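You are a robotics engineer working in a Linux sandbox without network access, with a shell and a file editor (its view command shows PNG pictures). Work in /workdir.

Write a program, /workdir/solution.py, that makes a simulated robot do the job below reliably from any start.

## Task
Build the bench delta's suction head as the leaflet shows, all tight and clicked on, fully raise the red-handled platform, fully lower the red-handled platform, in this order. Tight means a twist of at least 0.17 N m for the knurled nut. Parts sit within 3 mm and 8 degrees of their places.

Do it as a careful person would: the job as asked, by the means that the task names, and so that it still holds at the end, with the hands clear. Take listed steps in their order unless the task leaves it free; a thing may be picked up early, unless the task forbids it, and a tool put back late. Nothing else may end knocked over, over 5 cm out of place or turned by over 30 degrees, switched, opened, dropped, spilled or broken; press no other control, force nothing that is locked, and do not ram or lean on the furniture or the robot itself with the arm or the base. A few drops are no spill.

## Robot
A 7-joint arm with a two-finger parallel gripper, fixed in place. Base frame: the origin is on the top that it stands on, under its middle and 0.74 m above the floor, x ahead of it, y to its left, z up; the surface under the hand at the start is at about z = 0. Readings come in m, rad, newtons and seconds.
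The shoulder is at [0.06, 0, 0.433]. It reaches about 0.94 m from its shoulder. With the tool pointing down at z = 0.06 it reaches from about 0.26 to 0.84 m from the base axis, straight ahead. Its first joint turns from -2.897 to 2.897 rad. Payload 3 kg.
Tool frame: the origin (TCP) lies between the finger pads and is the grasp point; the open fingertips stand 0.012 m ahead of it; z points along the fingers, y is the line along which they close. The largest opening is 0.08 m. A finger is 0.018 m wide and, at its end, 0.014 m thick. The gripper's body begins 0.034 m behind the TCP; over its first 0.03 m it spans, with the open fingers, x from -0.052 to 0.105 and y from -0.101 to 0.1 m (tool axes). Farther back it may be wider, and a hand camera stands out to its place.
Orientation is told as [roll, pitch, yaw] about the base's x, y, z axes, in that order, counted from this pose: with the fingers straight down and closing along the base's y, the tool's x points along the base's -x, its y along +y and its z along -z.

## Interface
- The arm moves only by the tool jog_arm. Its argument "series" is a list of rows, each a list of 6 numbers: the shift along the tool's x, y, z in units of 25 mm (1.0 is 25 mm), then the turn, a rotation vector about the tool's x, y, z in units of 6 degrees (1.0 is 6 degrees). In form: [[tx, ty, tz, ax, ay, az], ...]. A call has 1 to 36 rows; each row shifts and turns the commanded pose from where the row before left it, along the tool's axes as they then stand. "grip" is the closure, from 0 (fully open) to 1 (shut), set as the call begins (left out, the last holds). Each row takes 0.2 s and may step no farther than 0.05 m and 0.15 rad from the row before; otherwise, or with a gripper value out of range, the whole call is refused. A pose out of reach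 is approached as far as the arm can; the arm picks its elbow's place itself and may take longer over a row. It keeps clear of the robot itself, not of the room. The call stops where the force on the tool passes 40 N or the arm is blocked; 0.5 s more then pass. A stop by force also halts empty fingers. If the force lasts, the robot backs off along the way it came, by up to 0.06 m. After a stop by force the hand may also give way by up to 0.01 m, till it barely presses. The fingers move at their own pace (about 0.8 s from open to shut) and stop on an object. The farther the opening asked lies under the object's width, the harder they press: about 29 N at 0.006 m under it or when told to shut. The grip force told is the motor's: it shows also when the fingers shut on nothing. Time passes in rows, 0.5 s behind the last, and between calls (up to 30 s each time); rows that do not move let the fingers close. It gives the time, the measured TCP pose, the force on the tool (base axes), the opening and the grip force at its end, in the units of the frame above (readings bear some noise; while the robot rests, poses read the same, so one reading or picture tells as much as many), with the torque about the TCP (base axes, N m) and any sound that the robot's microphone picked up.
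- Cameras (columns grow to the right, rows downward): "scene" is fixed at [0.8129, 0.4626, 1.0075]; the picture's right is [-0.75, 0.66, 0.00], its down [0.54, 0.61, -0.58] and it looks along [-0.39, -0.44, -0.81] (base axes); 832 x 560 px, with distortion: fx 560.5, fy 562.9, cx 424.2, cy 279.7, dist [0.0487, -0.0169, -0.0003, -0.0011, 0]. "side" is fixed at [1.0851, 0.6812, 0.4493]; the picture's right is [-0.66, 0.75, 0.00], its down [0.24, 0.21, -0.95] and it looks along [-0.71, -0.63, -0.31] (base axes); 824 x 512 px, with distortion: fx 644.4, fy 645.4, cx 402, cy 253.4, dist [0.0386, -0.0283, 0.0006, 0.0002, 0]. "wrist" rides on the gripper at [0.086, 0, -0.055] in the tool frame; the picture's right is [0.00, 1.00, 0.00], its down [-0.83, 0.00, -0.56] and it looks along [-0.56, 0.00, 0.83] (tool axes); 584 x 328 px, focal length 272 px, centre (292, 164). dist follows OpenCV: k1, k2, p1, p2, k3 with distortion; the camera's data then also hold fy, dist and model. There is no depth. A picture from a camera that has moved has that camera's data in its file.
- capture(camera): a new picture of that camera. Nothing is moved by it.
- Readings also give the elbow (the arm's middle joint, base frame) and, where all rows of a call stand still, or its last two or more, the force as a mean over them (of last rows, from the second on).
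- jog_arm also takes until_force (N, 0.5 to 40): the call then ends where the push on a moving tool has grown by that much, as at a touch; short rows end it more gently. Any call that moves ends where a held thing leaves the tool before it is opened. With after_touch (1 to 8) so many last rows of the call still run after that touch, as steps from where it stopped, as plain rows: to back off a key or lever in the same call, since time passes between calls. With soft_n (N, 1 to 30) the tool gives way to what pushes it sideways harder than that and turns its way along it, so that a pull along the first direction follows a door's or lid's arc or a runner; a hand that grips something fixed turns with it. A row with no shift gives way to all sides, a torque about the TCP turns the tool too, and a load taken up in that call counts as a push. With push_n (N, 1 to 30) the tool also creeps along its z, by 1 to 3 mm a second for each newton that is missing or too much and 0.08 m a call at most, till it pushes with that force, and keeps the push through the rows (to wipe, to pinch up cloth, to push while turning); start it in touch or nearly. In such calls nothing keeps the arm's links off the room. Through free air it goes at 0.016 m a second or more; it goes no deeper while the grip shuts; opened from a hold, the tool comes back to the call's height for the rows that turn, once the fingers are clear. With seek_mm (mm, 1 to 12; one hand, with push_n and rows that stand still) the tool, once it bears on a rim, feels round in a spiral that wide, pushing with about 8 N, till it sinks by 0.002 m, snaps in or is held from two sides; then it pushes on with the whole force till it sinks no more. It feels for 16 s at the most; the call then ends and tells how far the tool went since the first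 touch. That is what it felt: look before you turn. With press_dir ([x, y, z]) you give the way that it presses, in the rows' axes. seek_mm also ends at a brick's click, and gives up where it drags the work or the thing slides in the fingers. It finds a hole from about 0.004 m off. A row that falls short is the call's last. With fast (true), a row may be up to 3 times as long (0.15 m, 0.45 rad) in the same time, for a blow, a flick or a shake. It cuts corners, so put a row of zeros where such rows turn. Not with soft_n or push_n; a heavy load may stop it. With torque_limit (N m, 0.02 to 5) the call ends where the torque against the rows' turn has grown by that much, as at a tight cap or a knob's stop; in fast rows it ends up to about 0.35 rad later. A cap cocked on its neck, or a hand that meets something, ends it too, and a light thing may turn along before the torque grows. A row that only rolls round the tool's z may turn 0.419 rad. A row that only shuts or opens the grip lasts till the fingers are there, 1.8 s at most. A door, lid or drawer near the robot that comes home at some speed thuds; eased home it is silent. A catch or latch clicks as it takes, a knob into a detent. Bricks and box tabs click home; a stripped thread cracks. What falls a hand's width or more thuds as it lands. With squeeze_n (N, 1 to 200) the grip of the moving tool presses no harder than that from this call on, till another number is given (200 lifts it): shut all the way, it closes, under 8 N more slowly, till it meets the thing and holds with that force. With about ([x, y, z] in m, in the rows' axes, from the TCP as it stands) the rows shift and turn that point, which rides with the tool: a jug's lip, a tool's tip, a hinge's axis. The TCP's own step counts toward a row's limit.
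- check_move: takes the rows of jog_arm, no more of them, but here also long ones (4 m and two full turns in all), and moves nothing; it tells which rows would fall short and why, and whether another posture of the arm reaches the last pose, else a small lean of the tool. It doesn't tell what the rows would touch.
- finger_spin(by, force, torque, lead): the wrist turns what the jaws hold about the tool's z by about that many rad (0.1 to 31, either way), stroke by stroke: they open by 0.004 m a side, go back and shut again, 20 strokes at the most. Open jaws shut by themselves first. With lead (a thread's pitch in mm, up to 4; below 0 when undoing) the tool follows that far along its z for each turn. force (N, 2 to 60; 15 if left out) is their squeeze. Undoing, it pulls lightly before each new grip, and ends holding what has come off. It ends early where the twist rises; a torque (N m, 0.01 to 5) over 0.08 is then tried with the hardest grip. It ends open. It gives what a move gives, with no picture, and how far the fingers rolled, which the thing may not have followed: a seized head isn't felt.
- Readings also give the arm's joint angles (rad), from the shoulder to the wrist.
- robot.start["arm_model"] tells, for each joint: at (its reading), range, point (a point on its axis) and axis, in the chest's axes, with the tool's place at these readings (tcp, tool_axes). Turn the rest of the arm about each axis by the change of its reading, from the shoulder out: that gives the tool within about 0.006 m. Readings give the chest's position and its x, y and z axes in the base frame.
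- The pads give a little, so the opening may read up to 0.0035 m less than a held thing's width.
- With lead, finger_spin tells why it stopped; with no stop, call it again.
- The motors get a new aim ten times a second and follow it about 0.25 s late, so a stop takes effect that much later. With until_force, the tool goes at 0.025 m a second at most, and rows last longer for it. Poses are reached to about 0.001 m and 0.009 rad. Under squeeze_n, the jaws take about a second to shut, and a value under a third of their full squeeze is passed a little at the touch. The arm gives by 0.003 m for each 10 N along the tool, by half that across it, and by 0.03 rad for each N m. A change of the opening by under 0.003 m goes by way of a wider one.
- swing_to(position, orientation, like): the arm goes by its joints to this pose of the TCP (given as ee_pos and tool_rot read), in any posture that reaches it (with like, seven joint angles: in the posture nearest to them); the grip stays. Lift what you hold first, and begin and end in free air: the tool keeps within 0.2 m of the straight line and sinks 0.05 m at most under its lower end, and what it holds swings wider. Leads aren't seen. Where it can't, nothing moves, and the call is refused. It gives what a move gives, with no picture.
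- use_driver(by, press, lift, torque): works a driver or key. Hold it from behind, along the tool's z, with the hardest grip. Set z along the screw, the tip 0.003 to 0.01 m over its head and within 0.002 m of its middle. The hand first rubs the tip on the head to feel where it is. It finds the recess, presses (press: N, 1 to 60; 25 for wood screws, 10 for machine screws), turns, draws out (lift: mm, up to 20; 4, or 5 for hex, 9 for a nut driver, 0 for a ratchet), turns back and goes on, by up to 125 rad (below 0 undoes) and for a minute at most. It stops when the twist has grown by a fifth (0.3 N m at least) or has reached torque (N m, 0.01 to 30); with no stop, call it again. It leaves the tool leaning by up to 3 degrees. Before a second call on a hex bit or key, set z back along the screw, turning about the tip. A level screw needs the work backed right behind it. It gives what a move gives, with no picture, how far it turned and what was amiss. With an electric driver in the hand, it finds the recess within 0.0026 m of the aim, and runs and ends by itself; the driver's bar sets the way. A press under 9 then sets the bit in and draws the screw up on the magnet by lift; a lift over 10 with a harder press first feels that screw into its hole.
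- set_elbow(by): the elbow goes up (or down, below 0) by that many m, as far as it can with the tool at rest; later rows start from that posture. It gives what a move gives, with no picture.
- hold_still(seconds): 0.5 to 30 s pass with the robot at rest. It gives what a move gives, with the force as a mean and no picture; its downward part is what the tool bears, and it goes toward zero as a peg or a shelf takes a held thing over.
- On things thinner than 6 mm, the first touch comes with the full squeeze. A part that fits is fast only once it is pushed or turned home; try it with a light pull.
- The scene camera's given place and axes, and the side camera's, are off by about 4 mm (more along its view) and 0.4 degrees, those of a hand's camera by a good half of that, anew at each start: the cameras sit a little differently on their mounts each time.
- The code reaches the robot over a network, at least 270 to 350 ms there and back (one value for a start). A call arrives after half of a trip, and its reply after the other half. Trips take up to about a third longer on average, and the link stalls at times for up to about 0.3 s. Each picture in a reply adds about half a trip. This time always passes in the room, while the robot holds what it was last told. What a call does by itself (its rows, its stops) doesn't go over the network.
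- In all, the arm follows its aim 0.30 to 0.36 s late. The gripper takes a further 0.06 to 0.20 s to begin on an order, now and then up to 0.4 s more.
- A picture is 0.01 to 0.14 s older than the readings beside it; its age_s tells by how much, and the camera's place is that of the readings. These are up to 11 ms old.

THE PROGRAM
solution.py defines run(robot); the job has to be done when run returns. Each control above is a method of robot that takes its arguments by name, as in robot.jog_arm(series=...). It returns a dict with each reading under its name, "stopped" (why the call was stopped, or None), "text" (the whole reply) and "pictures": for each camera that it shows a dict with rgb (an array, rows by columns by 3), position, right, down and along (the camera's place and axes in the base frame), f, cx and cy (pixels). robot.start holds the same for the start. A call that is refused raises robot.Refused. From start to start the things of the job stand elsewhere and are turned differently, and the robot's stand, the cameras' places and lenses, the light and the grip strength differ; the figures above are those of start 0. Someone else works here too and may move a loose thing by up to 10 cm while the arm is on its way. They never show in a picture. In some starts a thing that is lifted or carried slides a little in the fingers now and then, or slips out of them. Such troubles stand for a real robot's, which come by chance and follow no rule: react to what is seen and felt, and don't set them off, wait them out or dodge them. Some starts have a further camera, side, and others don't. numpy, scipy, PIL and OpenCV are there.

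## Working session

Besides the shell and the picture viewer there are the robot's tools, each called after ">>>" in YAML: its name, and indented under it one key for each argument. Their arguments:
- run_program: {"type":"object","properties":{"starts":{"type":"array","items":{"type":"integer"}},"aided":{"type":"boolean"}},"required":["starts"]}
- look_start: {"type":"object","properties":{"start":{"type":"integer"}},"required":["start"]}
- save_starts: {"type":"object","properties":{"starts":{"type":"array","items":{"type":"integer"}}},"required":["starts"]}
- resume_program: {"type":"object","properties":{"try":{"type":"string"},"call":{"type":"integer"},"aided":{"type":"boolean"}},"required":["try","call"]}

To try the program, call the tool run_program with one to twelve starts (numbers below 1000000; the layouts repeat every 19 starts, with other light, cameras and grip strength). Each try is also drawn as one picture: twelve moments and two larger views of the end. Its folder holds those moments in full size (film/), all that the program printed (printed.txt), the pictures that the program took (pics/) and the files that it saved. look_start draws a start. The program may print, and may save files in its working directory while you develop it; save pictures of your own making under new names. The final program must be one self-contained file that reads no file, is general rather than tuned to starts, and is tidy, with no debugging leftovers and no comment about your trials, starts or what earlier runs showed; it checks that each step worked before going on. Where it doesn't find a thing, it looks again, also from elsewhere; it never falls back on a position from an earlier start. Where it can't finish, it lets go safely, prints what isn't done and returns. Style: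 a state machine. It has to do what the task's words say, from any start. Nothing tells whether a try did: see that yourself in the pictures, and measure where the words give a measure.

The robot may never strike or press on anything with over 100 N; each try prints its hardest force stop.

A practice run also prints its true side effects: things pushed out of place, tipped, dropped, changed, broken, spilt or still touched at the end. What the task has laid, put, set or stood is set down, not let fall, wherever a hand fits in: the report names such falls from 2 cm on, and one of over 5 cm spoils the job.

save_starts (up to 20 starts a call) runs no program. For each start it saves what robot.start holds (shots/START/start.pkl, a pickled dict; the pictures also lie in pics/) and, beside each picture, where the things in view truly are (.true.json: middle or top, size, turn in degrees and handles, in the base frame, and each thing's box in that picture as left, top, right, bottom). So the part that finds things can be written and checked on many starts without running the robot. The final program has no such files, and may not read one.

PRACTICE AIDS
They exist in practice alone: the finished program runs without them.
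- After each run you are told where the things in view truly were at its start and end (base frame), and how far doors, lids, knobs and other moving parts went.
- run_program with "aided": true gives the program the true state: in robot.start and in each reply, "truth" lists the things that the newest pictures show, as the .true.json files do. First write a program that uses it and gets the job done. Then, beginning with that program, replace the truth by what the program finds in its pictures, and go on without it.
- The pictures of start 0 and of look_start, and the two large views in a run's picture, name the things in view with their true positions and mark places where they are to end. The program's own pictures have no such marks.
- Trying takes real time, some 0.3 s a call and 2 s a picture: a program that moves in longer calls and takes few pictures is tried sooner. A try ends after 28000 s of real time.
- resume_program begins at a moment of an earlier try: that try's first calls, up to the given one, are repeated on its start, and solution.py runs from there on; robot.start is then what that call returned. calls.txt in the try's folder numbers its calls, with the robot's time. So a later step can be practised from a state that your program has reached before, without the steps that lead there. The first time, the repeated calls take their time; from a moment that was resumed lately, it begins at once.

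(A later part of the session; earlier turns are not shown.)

```bash
cd /workdir; cat src/c_vision.py src/d_kinematics.py src/e_terrain.py
```

```text
from b_shapes import *  #dev

# -------------------------------------------------------------------- vision

CAMERA_IN_TOOL = vec(0.086, 0.0, -0.055)
CAMERA_LOOK = vec(-0.562, 0.0, 0.827)


def box_corners(x, y, z):
    return np.array([[a, b, c] for a in x for b in y for c in z], float)


def finger_corners(gap, side):
    """Corners of a fingertip and of the shank behind it, in the tool frame."""
    g = gap / 2
    tip = box_corners((-0.0095, 0.0095), (g - 0.0005, g + 0.0145), (-0.013, 0.0125))
    shank = np.vstack([box_corners((-0.010, 0.010), (g + 0.004, g + 0.018), (-0.010,)),
                       box_corners((-0.012, 0.012), (g + 0.008, g + 0.030), (-0.036,))])
    return tip * vec(1, side, 1), shank * vec(1, side, 1)


def tones(rgb):
    """Brightness, blue over red, and green over both, on a log scale."""
    return np.log(rgb + 8) @ np.array([[1 / 3, -1, -0.5], [1 / 3, 0, 1], [1 / 3, 1, -0.5]], np.float32)


def colour_cast(rgb):
    """The tones of grey in a picture that shows much of the room."""
    tone = tones(cv2.GaussianBlur(rgb, (0, 0), 1.2)).reshape(-1, 3)
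    grey = np.abs(tone[:, 1] - np.percentile(tone[:, 1], 20)) < 0.1
    return np.median(tone[grey], axis=0) * vec(0, 1, 1)


def is_table(tone):
    return (np.abs(tone[..., 1] - 0.44) < 0.22) & (np.abs(tone[..., 2]) < 0.08)


class View:
    """One picture with its camera. Wrist pictures share one mount correction (shift, turn, zoom)."""

    def __init__(self, picture, mount=None, tool=None, gap=0.0, cast=None):
        self.rgb = np.asarray(picture["rgb"], np.float32)
        self.cast = colour_cast(self.rgb) if cast is None else cast
        self.size = np.array(self.rgb.shape[1::-1])
        u, _, v = np.linalg.svd(np.column_stack([picture[k] for k in ("right", "down", "along")]))
        self.given = Pose(picture["position"], u @ v)
        self.focal = vec(picture["f"], picture.get("fy") or picture["f"])
        self.centre = vec(picture["cx"], picture["cy"]) - 0.5
        dist = picture.get("dist")
        self.dist = np.zeros(5) if dist is None else np.array(dist, float)
        self.mount = np.zeros(7) if mount is None else mount
        self.tool = tool
        self.clear = np.zeros(self.rgb.shape[:2], np.uint8)
        self.clear[3:-3, 3:-3] = 1
        if tool is not None:
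            for side in (-1, 1):
                for corners in finger_corners(gap, side):
                    self.hide(tool.world(corners))
        self.fields = {}

    def camera(self, mount=None):
        mount = self.mount if mount is None else mount
        return self.given @ Pose(mount[:3], turn(mount[3:6]))

    @property
    def eye(self):
        return self.camera().p

    def project(self, points, mount=None):
        mount = self.mount if mount is None else mount
        q = self.camera(mount).local(points)
        xy = np.clip(q[..., :2] / np.maximum(q[..., 2:], 1e-4), -50, 50)
        if self.dist.any():
            k1, k2, p1, p2, k3 = self.dist
            x, y = xy[..., 0], xy[..., 1]
            r2 = np.minimum(x * x + y * y, 1.6)
            radial = 1 + r2 * (k1 + r2 * (k2 + r2 * k3))
            xy = np.stack([x * radial + 2 * p1 * x * y + p2 * (r2 + 2 * x * x),
                           y * radial + 2 * p2 * x * y + p1 * (r2 + 2 * y * y)], axis=-1)
        return xy * self.focal * (1 + mount[6]) + self.centre

    def on_level(self, pixels, z):
        """Where the rays through these pixels meet the height z."""
        xy = (np.asarray(pixels, float) - self.centre) / (self.focal * (1 + self.mount[6]))
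        xy = cv2.undistortPoints(xy.reshape(-1, 1, 2), np.eye(3), self.dist).reshape(xy.shape)
        camera = self.camera()
        rays = np.concatenate([xy, np.ones_like(xy[..., :1])], axis=-1) @ camera.R.T
        return camera.p + rays * (z - camera.p[2]) / np.minimum(rays[..., 2:], -1e-3)

    def scale(self, point):
        """Pixels for each metre at this point."""
        return self.focal[0] / max(self.camera().local(point)[2], 0.02)

    def hide(self, points):
        hull = cv2.convexHull(np.round(self.project(points)).astype(np.int32))
        cv2.fillConvexPoly(self.clear, hull, 0)
        cv2.polylines(self.clear, [hull], True, 0, 2)

    def pick(self, image, pixels):
        index = np.clip(np.round(pixels).astype(int), 0, self.size - 1)
        return image[index[..., 1], index[..., 0]]

    def shows(self, pixels):
        return self.pick(self.clear, pixels) > 0

    def colours(self, pixels):
        grid = pixels.reshape(-1, pixels.shape[-2], 2).astype(np.float32)
        values = cv2.remap(self.rgb, grid, None, cv2.INTER_LINEAR, borderMode=cv2.BORDER_REPLICATE)
        return values.reshape(pixels.shape[:-1] + (3,))

    def tones_at(self, points):
        """The tones that the picture has at a grid of points, and which of them it shows."""
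        pixels = self.project(points)
        return tones(self.colours(pixels)) - self.cast, self.shows(pixels)

    def field(self, blur):
        """Edge directions as doubled-angle vectors, about unit length on a clear edge."""
        if not self.fields:
            tone = np.log(cv2.GaussianBlur(self.rgb, (0, 0), 0.7) + 25)
            gx = cv2.Scharr(tone, cv2.CV_32F, 1, 0) / 32
            gy = cv2.Scharr(tone, cv2.CV_32F, 0, 1) / 32
            xx, yy, xy = (gx * gx).mean(axis=2), (gy * gy).mean(axis=2), (gx * gy).mean(axis=2)
            self.fields[0] = (np.dstack([xx - yy, 2 * xy]) / (xx + yy + 0.025 ** 2)[..., None]
                              * self.clear[..., None])
        if blur not in self.fields:
            self.fields[blur] = cv2.GaussianBlur(self.fields[0], (0, 0), blur)
        return self.fields[blur]

    def trace(self, shape, pose):
        """The shape's visible edges: points in its own frame, their pixels and the normals there."""
        points, tangents = shape.outline(pose.local(self.eye))
        pixels = self.project(pose.world(points))
        along = unit(self.project(pose.world(points + 1e-4 * tangents)) - pixels)
        return points, pixels, along[:, ::-1] * vec(-1, 1)

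    def agreement(self, pixels, normals, blur=0):
        """How well the picture's edges run along these points, from -1 to 1 for each."""
        doubled = np.stack([normals[..., 0] ** 2 - normals[..., 1] ** 2,
                            2 * normals[..., 0] * normals[..., 1]], axis=-1)
        return np.sum(self.pick(self.field(blur), pixels) * doubled, axis=-1)

    def edges_near(self, pixels, normals, window):
        """Offsets along the normals to the best edge within the window, and a weight for each."""
        s = np.arange(-window - 1.5, window + 1.51, 0.25)
        line = pixels[:, None] + s[:, None] * normals[:, None]
        aside = (normals[:, ::-1] * vec(-1, 1))[:, None]
        profile = (self.colours(line - aside) + self.colours(line) + self.colours(line + aside)) / 3
        slope = np.linalg.norm(profile[:, 6:] - profile[:, :-6], axis=2)
        s = s[3:-3]
        peak = np.zeros_like(slope, bool)
        peak[:, 1:-1] = (slope[:, 1:-1] >= slope[:, :-2]) & (slope[:, 1:-1] >= slope[:, 2:])
        level = profile.mean(axis=(1, 2))[:, None] + 25
        merit = peak * np.sqrt(slope / level) * np.exp(-0.5 * (s / window) ** 2)
        best = merit.argmax(axis=1)
        height = slope[np.arange(len(best)), best][:, None]
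        crest = np.clip(slope - 0.65 * height, 0, None) * (np.abs(s - s[best][:, None]) < 1.3)
        offsets = (crest * s).sum(axis=1) / (crest.sum(axis=1) + 1e-9)
        contrast = (height / level)[:, 0] * (merit.max(axis=1) > 0)
        found = pixels + offsets[:, None] * normals
        weights = (contrast ** 2 / (contrast ** 2 + 0.1 ** 2) * self.shows(pixels) * self.shows(found)
                   * (self.agreement(found, normals) > 0))
        return offsets, weights


def support(shape, pose, views):
    """The share of the shape's edges that the pictures bear out, and the share that is in view."""
    hits, shown = [], []
    for view in views:
        _, pixels, normals = view.trace(shape, pose)
        offsets, weights = view.edges_near(pixels, normals, 1.5)
        found = pixels + offsets[:, None] * normals
        hits.append(np.clip(view.agreement(found, normals) * 1.5, 0, 1) * np.exp(-(offsets / 1.2) ** 2)
                    * (weights > 0))
        shown.append(view.shows(pixels))
    hits, shown = np.concatenate(hits), np.concatenate(shown)
    return hits.sum() / max(shown.sum(), 0.4 * len(shown)), shown.mean()


def fit(shape, start, views, spread, windows, axes=np.eye(3), mount_spread=None):
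    """Moves a pose till the shape's edges lie on those of the pictures.

    spread tells how far it may be off in shift and turn along axes. With mount_spread the
    wrist camera's mount correction is fitted as well, in place.
    """
    mount = views[0].mount
    spread = np.concatenate([spread, np.zeros(7) if mount_spread is None else mount_spread])
    free = np.flatnonzero(spread > 0)
    x = np.concatenate([np.zeros(6), mount])

    def placed(x):
        return Pose(start.p + axes @ x[:3], turn(axes @ x[3:6]) @ start.R)

    for window in windows:
        traces = []
        for view in views:
            points, pixels, normals = view.trace(shape, placed(x))
            offsets, weights = view.edges_near(pixels, normals, window)
            traces.append((points, pixels + offsets[:, None] * normals, normals, weights))
        weights = np.concatenate([trace[3] for trace in traces])

        def misses(x):
            pose, trial = placed(x), None if mount_spread is None else x[6:]
            return np.concatenate([np.sum((view.project(pose.world(points), trial) - found) * normals, axis=1)
                                   for view, (points, found, normals, _) in zip(views, traces)])

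        miss = misses(x)
        slopes = np.column_stack([(misses(x + 1e-3 * spread * (np.arange(13) == i)) - miss) / 1e-3
                                  for i in free])
        now, step = x[free] / spread[free], np.zeros(len(free))
        for softness in (0.6, 0.4, 0.25, 0.25):
            w = weights / (1 + ((miss + slopes @ step) / (softness * window)) ** 2)
            step = -np.linalg.solve(slopes.T @ (slopes * w[:, None]) + np.eye(len(free)),
                                    slopes.T @ (w * miss) + now)
        x[free] += step * spread[free]
        if mount_spread is not None:
            mount[:] = x[6:]
    return placed(x)


def slide(shape, pose, view, reach, blur=1.0):
    """The best level shift of the pose within reach, as (score, pose)."""
    _, pixels, normals = view.trace(shape, pose)
    scale = view.scale(pose.p)
    stride = max(1.0, 1.5 * blur)
    s = np.arange(-np.ceil(reach * scale / stride), np.ceil(reach * scale / stride) + 1) * stride
    shifts = np.stack(np.meshgrid(s, s), axis=-1).reshape(-1, 1, 2)
    scores = view.agreement(pixels + shifts, normals, blur).mean(axis=1)
    best = scores.argmax()
    return scores[best], Pose(view.on_level(view.project(pose.p) + shifts[best, 0], pose.p[2]), pose.R)
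from c_vision import *  #dev

# ---------------------------------------------------------------- kinematics


def dots(a, b):
    return np.sum(a * b, axis=-1)


def spun(v, axis, angle):
    """Vectors turned about a unit axis; all arguments may be stacks."""
    c, s = np.cos(angle)[..., None], np.sin(angle)[..., None]
    return v * c + np.cross(axis, v) * s + axis * dots(axis, v)[..., None] * (1 - c)


def angle_about(axis, a, b):
    """The turn about a unit axis that takes the direction of a to that of b."""
    return np.arctan2(dots(axis, np.cross(a, b)), dots(a, b) - dots(axis, a) * dots(axis, b))


def triad(a, b):
    normal = unit(np.cross(a, b))
    return np.stack([a, normal, np.cross(a, normal)], axis=-1)


class Kinematics:
    """The arm's joints as robot.start describes them. All methods work on many postures at once."""

    def __init__(self, start):
        model = start["arm_model"]
        chest = Pose(start["chest position"], np.array(start["chest axes"]).T)
        self.at = np.array(model["at"])
        self.low, self.high = np.array(model["range"]).T
        self.points = chest.world(np.array(model["point"]))
        self.axes = unit(np.array(model["axis"]) @ chest.R.T)
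        self.skews = np.cross(np.eye(3), self.axes[:, None])
        self.tool = chest @ Pose(model["tcp"], np.array(model["tool_axes"]).T)
        self.shoulder = self.points[0]

    def chain(self, q):
        """Tool positions, tool axes, and a point and the axis of every joint."""
        n = len(q)
        R, p = np.tile(np.eye(3), (n, 1, 1)), np.zeros((n, 3))
        points, axes = np.empty((n, 7, 3)), np.empty((n, 7, 3))
        for i, K in enumerate(self.skews):
            a = (q[:, i] - self.at[i])[:, None, None]
            points[:, i], axes[:, i] = R @ self.points[i] + p, R @ self.axes[i]
            R = R @ (np.eye(3) + np.sin(a) * K + (1 - np.cos(a)) * (K @ K))
            p = points[:, i] - R @ self.points[i]
        return R @ self.tool.p + p, R @ self.tool.R, points, axes

    def pose(self, q):
        p, R, _, _ = self.chain(np.array([q]))
        return Pose(p[0], R[0])

    def room(self, q):
        """How far each joint is from its nearer limit."""
        return np.minimum(q - self.low, self.high - q)

    def postures(self, goal):
        """The joint angles that reach a pose, for many angles of the last joint and four branches.

        The same row holds the same branch for every pose; it is NaN where the arm can't reach.
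        """
        a, shoulder, elbow, wrist = self.axes, self.shoulder, self.points[3], self.points[4]
        rolls = np.arange(self.low[6], self.high[6], 0.06)
        t7 = np.repeat(rolls, 4) - self.at[6]
        swivel, mirror = np.tile([1, 1, -1, -1], len(rolls)), np.tile([1, -1, 1, -1], len(rolls))
        move = goal @ self.tool.inverse()
        arm = move.world(self.points[6] + spun(wrist - self.points[6], a[6], -t7)) - shoulder
        hinge = spun(a[5], a[6], -t7) @ move.R.T
        upper, lower = shoulder - elbow, wrist - elbow
        with np.errstate(invalid="ignore", divide="ignore"):
            inner = np.arccos((upper @ upper + lower @ lower - dots(arm, arm))
                              / (2 * np.linalg.norm(upper) * np.linalg.norm(lower)))
            t4 = angle_about(a[3], lower, upper) - inner
            chord, forearm = unit(spun(lower, a[3], t4) - upper), spun(a[4], a[3], t4)
            across = unit(np.cross(hinge, arm))
            toward = np.cross(across, hinge)
            share = dots(chord, forearm) / dots(toward, unit(arm))
            aimed = toward * share[:, None] + across * (swivel * np.sqrt(1 - share ** 2))[:, None]
        R = triad(unit(arm), aimed) @ triad(chord, forearm).transpose(0, 2, 1)
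        pointing = R @ a[2]
        pitch = unit(np.cross(a[0], pointing)) * mirror[:, None]
        t1 = angle_about(a[0], a[1], pitch)
        t2 = angle_about(pitch, spun(a[2], a[0], t1), pointing)
        t3 = angle_about(pointing, pitch, R @ a[1])
        t5 = angle_about(aimed, (R @ spun(a[5], a[3], t4)[..., None])[..., 0], hinge)
        t6 = angle_about(hinge, aimed, spun(a[4], a[6], -t7) @ move.R.T)
        middle = (self.low + self.high) / 2
        q = middle + wrap(np.column_stack([t1, t2, t3, t4, t5, t6, t7]) + self.at - middle)
        q[~(self.room(q) > 0).all(axis=1)] = np.nan
        return q
from d_kinematics import *  #dev

# ------------------------------------------------------------------ clearance


def box_points(x, y, z, spacing):
    """A grid of points that fills a box."""
    sides = [np.linspace(low, high, int(np.ceil((high - low) / spacing - 1e-6)) + 1) for low, high in (x, y, z)]
    return np.stack(np.meshgrid(*sides), axis=-1).reshape(-1, 3)


def finger_points(gap, spacing=0.0046):
    g = gap / 2
    one = np.vstack([box_points((-0.009, 0.009), (g, g + 0.014), (-0.010, 0.012), spacing),
                     box_points((-0.011, 0.011), (g + 0.006, g + 0.022), (-0.022, -0.022), spacing)])
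    return np.vstack([one, one * vec(1, -1, 1)])


def body_points(spacing):
    return np.vstack([box_points((-0.03, 0.03), (-0.101, 0.101), (-0.034, -0.034), spacing),
                      box_points((-0.03, 0.03), (-0.101, 0.101), (-0.1, -0.065), 0.035),
                      box_points((-0.052, -0.04), (-0.02, 0.02), (-0.06, -0.036), spacing),
                      box_points((0.04, 0.09), (-0.025, 0.025), (-0.038, -0.038), spacing),
                      box_points((0.105, 0.105), (-0.025, 0.025), (-0.07, -0.045), spacing),
                      ring(0.05, -0.14, 12)[0], ring(0.05, -0.2, 12)[0]])


BODY_FINE, BODY_COARSE = body_points(0.012), body_points(0.026)


class Terrain:
    """How high things stand within a square of the table, on a grid."""

    def __init__(self, centre, half, cell):
        self.corner, self.cell = centre[:2] - half, cell
        self.height = np.zeros((int(2 * half / cell),) * 2, np.float32)
        self.grown = {}

    def grid(self, z=0.0):
        steps = np.arange(len(self.height)) * self.cell
        x, y = np.meshgrid(self.corner[0] + steps, self.corner[1] + steps)
        return np.dstack([x, y, np.full_like(x, z)])

    def cells(self, points):
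        return np.round((points[..., :2] - self.corner) / self.cell).astype(np.int32)

    def at(self, layer, points):
        index = np.clip(self.cells(points), 0, len(self.height) - 1)
        return layer[index[..., 1], index[..., 0]]

    def footprint(self, points):
        layer = np.zeros(self.height.shape, np.uint8)
        return cv2.fillConvexPoly(layer, cv2.convexHull(self.cells(points)), 1) > 0

    def add(self, points):
        """Enters something that fills the outline of these points, up to the highest of them."""
        self.height = np.maximum(self.height, self.footprint(points) * np.float32(points[:, 2].max()))

    def clearance(self, points, margin):
        """How far each point is over all that stands within the margin round it."""
        if margin not in self.grown:
            self.grown[margin] = cv2.dilate(self.height, disc(margin / self.cell))
        return points[..., 2] - self.at(self.grown[margin], points)

    def hand_clearance(self, tool, gap):
        """The room under the fingers and under the hand's body."""
        return (self.clearance(tool.world(finger_points(gap)), 0.002).min(),
                self.clearance(tool.world(BODY_FINE), 0.007).min())


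def disc(radius):
    return cv2.getStructuringElement(cv2.MORPH_ELLIPSE, (2 * int(round(radius)) + 1,) * 2)
```

```bash
cd /workdir; cat src/f_arm.py src/g_finding.py
```

```text
from e_terrain import *  #dev

# ----------------------------------------------------------------------- arm

WRIST_CAMERA = Pose([0.0856, 0.0, -0.0541], [[0, -0.827, -0.562], [1, 0, 0], [0, -0.562, 0.827]])
STILL = [0.0] * 6


class Trouble(Exception):
    """A step did not go as planned."""


class Slipped(Trouble):
    """The held part has left the fingers."""


class Arm:
    """Moves the arm, and keeps the last readings and the commanded pose."""

    def __init__(self, robot):
        self.robot = robot
        self.reading = robot.start
        self.kin = Kinematics(robot.start)
        self.aim = self.pose
        self.load = np.zeros((0, 3))        # outline of what is held, in the tool frame
        self.mount = np.zeros(7)            # correction of the wrist camera's place
        self.offsets = []                   # between the tool's readings and the camera's
        self.cast = colour_cast(np.float32(robot.start["pictures"]["wrist"]["rgb"]))

    @property
    def pose(self):
        turned = Rotation.from_euler("xyz", self.reading["tool_rot"]).as_matrix()
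        return Pose(self.reading["ee_pos"], turned @ TOOL_DOWN)

    @property
    def joints(self):
        return np.array(self.reading["joint angles"])

    @property
    def gap(self):
        return self.reading["finger_gap"]

    @property
    def stopped(self):
        return self.reading["stopped"] or ""

    def call(self, control, **arguments):
        self.reading = getattr(self.robot, control)(**arguments)
        before, self.aim = self.aim, self.pose
        if len(self.load) and ("left the tool" in self.stopped or self.gap < 0.003):
            self.load = self.load[:0]
            raise Slipped("the part slipped out of the fingers")
        return before

    def view(self, picture):
        """A wrist picture as a View in the frame of the tool's readings."""
        tool = Pose(picture["position"], np.column_stack([picture[k] for k in ("right", "down", "along")]))
        tool = tool @ WRIST_CAMERA.inverse()
        self.offsets.append(self.pose.p - tool.p)
        offset = np.median(self.offsets, axis=0)
        picture = {**picture, "position": picture["position"] + offset}
        return View(picture, self.mount, tool.shifted(offset), self.gap, self.cast)

    def look(self):
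        return self.view(self.robot.capture(camera="wrist")["pictures"]["wrist"])

    def grip(self, gap, **options):
        self.aim = self.call("jog_arm", series=[STILL], grip=float(np.clip(1 - gap / 0.08, 0, 1)), **options)

    def jog(self, goal, step=0.02, **options):
        """Goes straight to a pose; tells whether it got there without a stop."""
        way, twist = goal.p - self.aim.p, rotvec_of(self.aim.R.T @ goal.R)
        count = int(np.clip(np.ceil(max(np.linalg.norm(way) / step, np.linalg.norm(twist) / 0.1)), 1, 36))
        rows = [np.concatenate([way @ self.aim.R @ turn(twist * i / count) / 0.025, twist / np.radians(6)]) / count
                for i in range(count)]
        start = self.call("jog_arm", series=np.array(rows).tolist(), **options)
        if "on the row's line" in self.stopped:
            share = (self.pose.p - start.p) @ way / max(way @ way, 1e-12)
            self.aim = Pose(start.p + share * way, start.R @ turn(share * twist))
        elif not self.stopped and "out of reach" not in self.reading["text"]:
            self.aim = goal
            return True
        return False

    def shift(self, way, step=0.02, **options):
        return self.jog(self.aim.shifted(way), step, **options)

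    def swing(self, q):
        goal = self.kin.pose(q)
        self.call("swing_to", position=goal.p.tolist(), like=q.tolist(),
                  orientation=Rotation.from_matrix(goal.R @ TOOL_DOWN).as_euler("xyz").tolist())
        if self.stopped:
            raise Trouble(self.stopped)
        self.aim = goal

    # ---- planning

    def clearance(self, q, terrain, gap=None):
        """For each posture, the least room under the hand with its load, and under the links."""
        p, R, points, axes = self.kin.chain(q)
        hand = np.vstack([finger_points(self.gap if gap is None else gap, 0.03), BODY_COARSE, self.load])
        hand = hand @ R.transpose(0, 2, 1) + p[:, None]
        elbow, wrist, hinge = points[:, 3], points[:, 4], axes[:, 5]
        links = np.stack([elbow, (elbow + wrist) / 2, wrist + 0.06 * hinge, wrist - 0.06 * hinge], axis=1)
        room = terrain.clearance(links, 0.08) - 0.06
        room[flat(links - self.kin.shoulder) < 0.18] = 1.0      # there stands only the arm's own column
        return np.minimum(terrain.clearance(hand, 0.016).min(axis=1), room.min(axis=1))

    def posture(self, poses, terrain, roll_room=0.0, gap=None):
        """The best way to hold the first pose and to go on from it to the others: cost and joints."""
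        ways = np.array([self.kin.postures(pose) for pose in poses])
        ways = ways[:, ~np.isnan(ways).any(axis=(0, 2))]
        q = ways[0]
        if not len(q):
            return np.inf, None
        room = self.kin.room(ways).min(axis=0)
        elbow = self.kin.chain(q)[2][:, 3] - self.kin.shoulder
        aside = unit(np.cross(poses[0].p - self.kin.shoulder, UP))
        cost = ((0.02 / room).sum(axis=1) + 3 * np.abs(elbow @ aside) + 6 * np.maximum(0, -elbow[:, 2])
                + np.abs(q) @ vec(0, 0, 0.1, 0, 0.08, 0, 0) + 0.2 * np.ptp(ways, axis=0).max(axis=1)
                + 2 * np.maximum(0, roll_room - room[:, 6]) + 0.04 * np.abs(q - self.joints).max(axis=1))
        best = np.argsort(cost)[:12]
        cost = cost[best] + np.where(self.clearance(q[best], terrain, gap) < 0.008, np.inf, 0)
        return cost.min(), q[best][cost.argmin()]

    def raised(self, q, z):
        """A posture like q with the tool at least at the height z."""
        pose = self.kin.pose(q)
        out = (pose.p - self.kin.shoulder) * vec(1, 1, 0)
        for nearest, farthest in ((0.0, 1.0), (0.35, 0.65)):
            place = self.kin.shoulder * vec(1, 1, 0) + unit(out) * np.clip(flat(out), nearest, farthest)
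            ways = self.kin.postures(Pose(place + UP * max(z, pose.p[2]), pose.R))
            cost = np.linalg.norm(ways - q, axis=1) + 0.03 / self.kin.room(ways).min(axis=1)
            if np.nanmin(np.append(cost, np.inf)) < (1.0 if nearest == 0 else np.inf):
                return ways[np.nanargmin(cost)]
        return q - vec(0, 0.3, 0, 0, 0, 0, 0) * (q[1] > 0)

    def routes(self, goal, terrain):
        """Lists of postures that lead to the goal in free air, the shortest and lowest first."""
        start = self.joints
        options = [[start, goal]]
        for z in (0.15, 0.25, 0.33, 0.42):
            up, over = self.raised(start, z), self.raised(goal, z)
            options += [[start, up, goal], [start, over, goal], [start, up, over, goal]]
        ends = self.clearance(np.array([start, goal]), terrain).min()
        rated = []
        for route in options:
            path = np.vstack([np.linspace(a, b, int(np.abs(b - a).max() / 0.03) + 2) for a, b in zip(route, route[1:])])
            if self.clearance(path, terrain).min() >= min(0.012, ends - 0.002):
                length = np.abs(np.diff(route, axis=0)).max(axis=1).sum()
                rated.append((length + 0.5 * len(route) + 6 * self.kin.chain(path)[0][:, 2].max(), route[1:]))
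        return [route for _, route in sorted(rated, key=lambda item: item[0])]

    def legs(self, start, goal):
        """Splits a swing so that each piece keeps near its own straight line."""
        p = self.kin.chain(np.linspace(start, goal, 11))[0]
        stray = np.linalg.norm(p - np.linspace(p[0], p[-1], 11), axis=1).max()
        if stray < 0.12 and p[:, 2].min() > min(p[0, 2], p[-1, 2]) - 0.03:
            return [goal]
        return self.legs(start, (start + goal) / 2) + self.legs((start + goal) / 2, goal)

    def travel(self, goal, terrain):
        """Goes to a posture, over and round what stands on the table."""
        lack = 0.012 - self.clearance(self.joints[None], terrain)[0]
        if lack > 0.005:
            self.shift(UP * min(lack, 0.12))
        for attempt in range(5):
            for route in self.routes(goal, terrain)[attempt:attempt + 1]:
                try:
                    for stop in route:
                        for q in self.legs(self.joints, stop):
                            if np.abs(q - self.joints).max() > 0.002:
                                self.swing(q)
                    return
                except self.robot.Refused:
                    pass
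        raise Trouble("no free way to the next place")
from f_arm import *  #dev

# -------------------------------------------------------- finding the fixtures

HANDLE = vec(0.096, 0.0, 0.004)     # its middle, in the platform's frame
LEVEL = [1, 1, 0, 0, 0, 1]          # what stands on the table only slides and turns


def blobs(mask, smallest=1):
    """The connected parts of a mask, each as its (column, row) pixels."""
    count, labels, stats, _ = cv2.connectedComponentsWithStats(mask.astype(np.uint8))
    return [np.argwhere(labels == i)[:, ::-1] for i in range(1, count) if stats[i, 4] >= smallest]


def find_platform(views):
    """The platform's pose from its red handle and its six edges, or None."""
    shape, found = Platform(), []
    for view in views:
        tone = tones(cv2.GaussianBlur(view.rgb, (0, 0), 1.0)) - view.cast
        red = (tone[..., 1] < -0.5) & (tone[..., 2] < -0.15) & (view.clear > 0)
        for blob in blobs(red, 30):
            handle = view.on_level(blob.mean(axis=0), PLATFORM_HEIGHT + 0.008)
            if flat(handle) > 1.0 or not 0.012 < np.sqrt(len(blob)) / view.scale(handle) < 0.05:
                continue
            handle[2] = PLATFORM_HEIGHT
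            tries = [slide(shape, Pose(handle - HANDLE[0] * heading(a), turn_z(a)), view, 0.012, 2.0)
                     for a in np.radians(np.arange(0, 360, 6))]
            for _, pose in sorted(tries, key=lambda item: -item[0])[:3]:
                pose = fit(shape, pose, [view], vec(0.01, 0.01, 0, 0, 0, 0.1), (5, 3, 2))
                share, shown = support(shape, pose, [view])
                found.append((share * shown * min(1.0, view.scale(pose.p) / 900), share, pose))
    _, share, pose = max(found, key=lambda item: item[0], default=(0, 0, None))
    return pose if share > 0.35 else None


def find_leaflet(views, plan, on_table):
    """The pose of the leaflet, a pale board that stands within the table's outline, or None."""
    shape, across = Leaflet(), np.linspace(-0.9, 0.9, 7)
    places = plan.grid()[::3, ::3][on_table[::3, ::3]]
    base = shape.face(vec(-0.7, 0.7), 0.6)
    paper = shape.face(across, vec(0.08, 0.36, 0.64, 0.92)[:, None])
    foot = shape.face(across, 0.0) + vec(0.025, 0, 0)
    rim = np.vstack([shape.face(vec(-1.2, 1.2)[:, None], vec(0.25, 0.5, 0.75)), shape.face(across, 1.13)])
    points, yaws = np.vstack([paper, foot, rim]), np.radians(np.arange(0, 360, 10))
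    scores = np.array([-1e3 * ~plan.at(on_table, places[:, None] + base @ turn_z(yaw).T).all(axis=1) for yaw in yaws])
    for view in views:
        tone = tones(view.rgb) - view.cast
        table = is_table(tone)
        pale = (tone[..., 0] > np.median(tone[..., 0][table] if table.any() else tone[..., 0]) + 0.2) & ~table
        pale = cv2.blur(cv2.morphologyEx(np.float32(pale), cv2.MORPH_CLOSE, disc(7)), (7, 7))
        for i, yaw in enumerate(yaws):
            pixels = view.project(places[:, None] + points @ turn_z(yaw).T)
            white, blue = view.pick(pale, pixels), view.pick(table, pixels)
            merit = np.hstack([(white - 0.5 - blue)[:, :len(paper)], (0.5 * blue - white)[:, len(paper):]])
            scores[i] += (merit * view.shows(pixels)).sum(axis=1)
    found = []
    for i, k in zip(*np.unravel_index(np.argsort(-scores, axis=None)[:6], scores.shape)):
        pose = fit(shape, Pose(places[k], turn_z(yaws[i])), views, vec(0.02, 0.02, 0, 0, 0, 0.1), (14, 10, 7, 4))
        shares = [support(shape, fit(shape, pose, [view], 0.01 * np.array(LEVEL), (4, 2)), [view]) for view in views]
        found.append((sum((share - 0.25) * shown for share, shown in shares), pose))
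    merit, pose = max(found, key=lambda item: item[0])
    return pose if merit > 0.1 else None
```

```bash
cd /workdir; cat src/i_bench.py src/j_looking.py dev/collect.py dev/common.py dev/viz.py dev/fake.py solution.py
```

```text
from g_finding import *  #dev

# --------------------------------------------------------------------- bench

STAND = box_corners((-0.205, 0.153), (-0.14, 0.218), (0.105,))
POLE = ring(0.035, 1.5, 16, (-0.16, 0.165))[0]
COLUMN = ring(0.095, 0.5, 16, (0.06, 0.0))[0]
LOOSE_HEIGHT = 0.042        # nothing that lies loose on the table is taller


class Bench:
    """What is known of the table and of the things on it."""

    def __init__(self):
        self.plan = Terrain(np.zeros(3), 1.1, 0.01)
        self.blue = np.zeros(self.plan.height.shape, bool)
        self.platform = None
        self.leaflet = None
        self.surveyed = False
        self.mounted = []       # shape and pose of each part on the platform, in its frame

    def note_table(self, view):
        tone, shown = view.tones_at(self.plan.grid())
        self.blue |= cv2.morphologyEx(np.uint8(is_table(tone) & shown), cv2.MORPH_OPEN, disc(1)) > 0

    @property
    def on_table(self):
        """The cells of the plan within the table's outline."""
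        cells = max(blobs(self.blue), key=len, default=np.zeros((1, 2), int))
        return self.plan.footprint(self.plan.grid()[cells[:, 1], cells[:, 0]])

    def terrain(self, centre=np.zeros(3), half=1.1, cell=0.008, floor=LOOSE_HEIGHT, handle=True):
        """Heights of the fixtures and of what is mounted, over a level floor."""
        terrain = Terrain(centre, half, cell)
        terrain.height += floor if self.surveyed else Leaflet.LENGTH
        for points in (STAND, POLE, COLUMN):
            terrain.add(points)
        if self.leaflet is not None:
            for along in np.linspace(0.1, 1.0, 10):
                edge = Leaflet().face(vec(-1.04, 1.04), along) + vec(0.025, 0, 0)
                back = edge * vec(0, 1, 1) - vec(Leaflet.BASE + 0.01, 0, 0)
                terrain.add(self.leaflet.world(np.vstack([edge, back])))
        if self.platform is not None:
            pieces = [ring(0.124, -0.118, 6)[0], ring(0.098, -0.063, 18)[0], ring(0.071, 0, 6, start=np.pi / 6)[0]]
            pieces += [box_corners((0, out), (-0.026, 0.026), (top,)) @ turn_z(a).T
                       for a in STUD_ANGLES for out, top in ((0.13, -0.078), (0.105, -0.048), (0.085, -0.018))]
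            pieces += [ring(STUD_RADIUS, STUD_LENGTH, 8, stud[:2])[0] for stud in Platform.studs]
            pieces += [box_corners((0.06, 0.116), (-0.009, 0.009), (0.018,))] * handle
            pieces += [pose.world(shape.hull()) for shape, pose in self.mounted]
            for points in pieces:
                terrain.add(self.platform.world(points))
        return terrain
from i_bench import *  #dev

# ------------------------------------------------------------------- looking

YAWS = np.radians(np.arange(0, 360, 15))


def facing(pose):
    """The yaw of a tool pose, as tool_axes takes it."""
    return bearing(np.cross(pose.R[:, 1], UP))


class Scout:
    """Takes the wrist camera to where it sees what is needed."""

    def __init__(self, arm, bench):
        self.arm, self.bench = arm, bench

    def look_at(self, point, distance, lean, unlike=(), apart=np.radians(70)):
        """A picture of the point, from a side that differs from those of the views in unlike."""
        arm, terrain = self.arm, self.bench.terrain()
        outward = bearing(point - arm.kin.shoulder)
        options = []
        for farther, other_lean in ((0, 0), (0.04, 0), (0, 0.35), (0.08, 0), (0.08, 0.6), (0.16, 0.3), (0.25, 0.7)):
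            for yaw in YAWS[::2] + outward:
                tool = Pose(np.zeros(3), tool_axes(yaw, lean + other_lean))
                camera = tool @ WRIST_CAMERA
                tool = tool.shifted(point - (distance + farther) * camera.axis - camera.p)
                cost, q = arm.posture([tool], terrain)
                likeness = sum(max(0, 1 - abs(wrap(yaw - facing(view.tool))) / apart) for view in unlike)
                options.append((cost + 2 * likeness + 6 * farther + other_lean, q))
            if min(cost for cost, _ in options) < 1.3:
                break
        for cost, q in sorted(options, key=lambda item: item[0])[:4]:
            try:
                if np.isfinite(cost):
                    arm.travel(q, terrain)
                    return arm.look()
            except Slipped:
                raise
            except Trouble:
                continue
        raise Trouble("no place from which to look")

    def sweep(self, near=None, radius=1.0):
        """Pictures from above, one after the other, till all of the table in reach has been shown."""
        plan = self.bench.plan
        grid = plan.grid()
        reach = flat(grid - self.arm.kin.shoulder)
        todo = (reach < 0.9) & ~plan.footprint(STAND) & (near is None or flat(grid - near) < radius)
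        while True:
            on_table = self.bench.on_table
            gain = cv2.filter2D(np.float32(todo & on_table), -1, np.float32(disc(0.2 / plan.cell)))
            gain *= on_table & (reach > 0.28) & (reach < 0.72)
            if gain.max() < 40:
                return
            spot = grid.reshape(-1, 3)[np.argmax(gain / (1 + flat(grid - self.arm.pose.p)))]
            todo &= flat(grid - spot) > 0.12
            try:
                view = self.look_at(spot, 0.4, np.radians(-25))
            except Trouble:
                continue
            self.bench.note_table(view)
            todo &= ~(cv2.erode(np.uint8(view.shows(view.project(grid))), disc(3)) > 0) | (flat(grid - view.eye) > 0.32)
            yield view

    def calibrate(self):
        """Measures the platform from several sides, and with it how the wrist camera sits."""
        shape, views = Platform(), []
        for lean, distance in ((-25, 0.2), (0, 0.2), (-20, 0.17), (15, 0.2), (-25, 0.26)):
            view = self.look_at(self.bench.platform.p + UP * 0.02, distance, np.radians(lean), views[-3:])
            _, pose = slide(shape, self.bench.platform, view, 0.015)
            self.bench.platform = fit(shape, pose, [view], vec(0.005, 0.005, 0, 0, 0, 0.03), (5, 3))
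            views.append(view)
        self.bench.platform = fit(shape, self.bench.platform, views, vec(0.005, 0.005, 0.001, 0, 0, 0.03),
                                  (10, 8, 6, 4, 3, 2, 1.5, 1.5),
                                  mount_spread=vec(0.003, 0.003, 0.004, 0.005, 0.005, 0.005, 0.003))
        return views
import sys,pickle,time; sys.path.insert(0,'/workdir/src')
from j_looking import *
np.set_printoptions(precision=4,suppress=True,linewidth=160)
class Tap:
    """wraps robot, logs"""
    def __init__(s,robot): s.r=robot; s.start=robot.start; s.Refused=robot.Refused; s.log=[]; s.last=robot.start; s.tag=''; s.truth=robot.start.get('truth'); s.refused=0
    def __getattr__(s,name):
        def f(**k):
            try: x=getattr(s.r,name)(**k)
            except s.r.Refused as e: s.refused+=1; print('REFUSED',name,np.round(k.get('like',0),2),'from',s.last['joint angles'],e); raise
            if 'ee_pos' in x: s.last=x
            if x.get('stopped'): print(name,x['stopped'][:80])
            if x.get('truth'): s.truth=x['truth']
            if name=='capture': s.log.append(dict(tag=s.tag,pic=x['pictures'][k['camera']],cam=k['camera'],truth=x.get('truth'),reading={a:b for a,b in s.last.items() if a not in('truth','pictures')}))
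            return x
        return f
def collect(robot):
    tap=Tap(robot); arm=Arm(tap); bench=Bench(); sc=Scout(arm,bench); t0=time.time()
    P=robot.start['pictures']; V=[View(P[c]) for c in ('scene','side') if c in P]+[arm.view(P['wrist'])]
    try:
        for v in V: bench.note_table(v)
        bench.platform=find_platform(V)
        tap.tag='survey'; S=list(sc.sweep()); 
        bench.platform=find_platform(S) or bench.platform; bench.leaflet=find_leaflet(V+S,bench.plan,bench.on_table); bench.surveyed=True
        tap.tag='cal'; C=sc.calibrate()
        print(len(S),'views; plat',bench.platform.p,'leaflet',bench.platform.local(bench.leaflet.p),'mount',arm.mount*1000,np.round(support(Platform(),bench.platform,C),2))
        things=[]
        for T in [robot.start['truth']]+[l['truth'] for l in tap.log]:
            for t in T or []:
                if 'delta' in t['name'] or 'platform' in t['name']: continue
                old=[u for u in things if u['name']==t['name'] and flat(np.array(u['centre'])-t['centre'])<0.01]
                if not old: things.append(t)
        while things:
            t=min(things,key=lambda t:flat(np.array(t['centre'])-arm.pose.p)); things.remove(t); p=np.array(t['centre']); tap.tag=f"A {t['name']} {len(things)}"
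            try:
                a=sc.look_at(p,0.22,np.radians(-22))
                p=np.array(min([u for u in tap.truth if u['name']==t['name']]+[dict(centre=[9,9,9])],key=lambda u:flat(np.array(u['centre'])-p))['centre'])
                if p[0]>5: continue
                tap.tag='B'+tap.tag[1:]; b=sc.look_at(p,0.16,0,[a]); tap.log[-1]['target']=tap.log[-2]['target']=p
            except Trouble as e: print('trouble',t['name'],p,e)
    finally:
        pickle.dump(dict(start={k:v for k,v in robot.start.items()},log=tap.log,mount=arm.mount,platform=(bench.platform.p,bench.platform.R),leaflet=None if bench.leaflet is None else (bench.leaflet.p,bench.leaflet.R)),open('data.pkl','wb'))
        print('refused',tap.refused,'rt %.0f'%(time.time()-t0))
import sys,pickle,json,glob,time; sys.path.insert(0,'/workdir/dev')
from viz import *
np.set_printoptions(precision=3,suppress=True,linewidth=170)
def start(s): return pickle.load(open(f'/workdir/shots/{s}/start.pkl','rb'))
def truth(s):
    T={}
    for f in glob.glob(f'/workdir/shots/{s}/pics/*.true.json')+glob.glob(f'/workdir/shots/{s}/*.true.json'):
        j=json.load(open(f)); j=j if isinstance(j,list) else j.get('things',j)
        for t in j: T[(t['name'],tuple(t['centre']))]=t
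    return list(T.values())
def true_platform(T):
    d=[t for t in T if 'delta' in t['name']][0]
    return Pose([*d['centre'][:2],0.138],turn_z(np.radians(d['yaw']-90)))
import sys; sys.path.insert(0,'/workdir/src')
from c_vision import *
def draw(view,items,z=3,crop=None,gamma=0.8):
    im=np.clip(view.rgb[...,::-1],0,255); im=(255*(im/255)**gamma).astype(np.uint8)
    im=cv2.resize(im,None,fx=z,fy=z,interpolation=cv2.INTER_CUBIC); allp=[]
    for sh,pose in items:
        _,px,_=view.trace(sh,pose); allp.append(px)
        for p,s in zip(px,view.shows(px)):
            if abs(p).max()<5000: cv2.circle(im,tuple(int(round(v)) for v in (p+0.5)*z-0.5),1,(0,255,0) if s else (0,0,255),-1)
    if crop:
        a=np.concatenate(allp); c=(a.min(0)+a.max(0))/2*z; im=cv2.getRectSubPix(im,crop,(float(c[0]),float(c[1])))
    return im
def sheet(ims,out='/workdir/v/a.png',cols=4):
    h=max(i.shape[0] for i in ims); w=max(i.shape[1] for i in ims)
    ims=[np.pad(i,((0,h-i.shape[0]),(0,w-i.shape[1]),(0,0))) for i in ims]
    while len(ims)%cols: ims.append(ims[0]*0)
    cv2.imwrite(out,np.vstack([np.hstack(ims[i:i+cols]) for i in range(0,len(ims),cols)]))
def label(im,t,y=14): cv2.putText(im,t,(3,y),0,0.45,(0,255,255),1); return im
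def pose_of(r): return Pose(r['ee_pos'],Rotation.from_euler('xyz',r['tool_rot']).as_matrix()@TOOL_DOWN)
def logview(L,mount): return View(L,mount,pose_of(L['reading']),L['reading']['finger_gap'])
def fmt(p): return f"{np.round(p.p*1000,2)} rv {np.round(np.degrees(rotvec_of(p.R)),2)}"
"""A kinematic stand-in for the robot, to check planning code without the simulator."""
import sys; sys.path.insert(0,'/workdir/dev')
from common import *
from j_looking import *
class Fake:
    class Refused(Exception): pass
    def __init__(s,n): s.start=start(n); s.K=Kinematics(s.start); s.q=np.array(s.start['joint angles']); s.gap=0.08; s.n=0; s.cmd=s.K.pose(s.q)
    def reply(s):
        g=s.K.pose(s.q); return {'ee_pos':g.p,'tool_rot':Rotation.from_matrix(g.R@TOOL_DOWN).as_euler('xyz'),'joint angles':s.q,'finger_gap':s.gap,'stopped':None,'text':''}
    def swing_to(s,position,orientation,like): s.q=np.array(like); s.n+=1; s.cmd=s.K.pose(s.q); print('   swing',np.round(position,2),np.round(s.q,2)); return s.reply()
    def jog_arm(s,series,grip=None,**k):
        if grip is not None: s.gap=0.08*(1-grip)
        for r in series: s.cmd=s.cmd@Pose(np.array(r[:3])*0.025,turn(np.array(r[3:])*np.radians(6)))
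        Q=s.K.postures(s.cmd); s.q=Q[np.nanargmin(np.linalg.norm(Q-s.q,axis=1))]; return s.reply()
    def capture(s,camera):
        c=s.K.pose(s.q)@WRIST_CAMERA; return {'pictures':{'wrist':{**s.start['pictures']['wrist'],'rgb':np.zeros((328,584,3)),'position':c.p,'right':c.R[:,0],'down':c.R[:,1],'along':c.R[:,2]}}}
if __name__=='__main__':
    n=int(sys.argv[1]); r=Fake(n); arm=Arm(r); bench=Bench(); sc=Scout(arm,bench)
    P=r.start['pictures']; V=[View(P[c]) for c in ('scene','side') if c in P]+[arm.view(P['wrist'])]
    for v in V: bench.note_table(v)
    bench.platform=true_platform(truth(n)); t=time.time()
    for v in sc.sweep(): print('view',v.eye,time.time()-t)
    bench.leaflet=find_leaflet(V,bench.plan,bench.on_table); bench.surveyed=True
    for T in truth(n)[:4]:
        t=time.time(); a=sc.look_at(np.array(T['centre']),0.22,np.radians(-22)); b=sc.look_at(np.array(T['centre']),0.16,0,[a]); print(T['name'],T['centre'],a.eye,b.eye,time.time()-t)
import sys; sys.path.insert(0,'/workdir/dev')
from collect import *
def run(robot): collect(robot)
```

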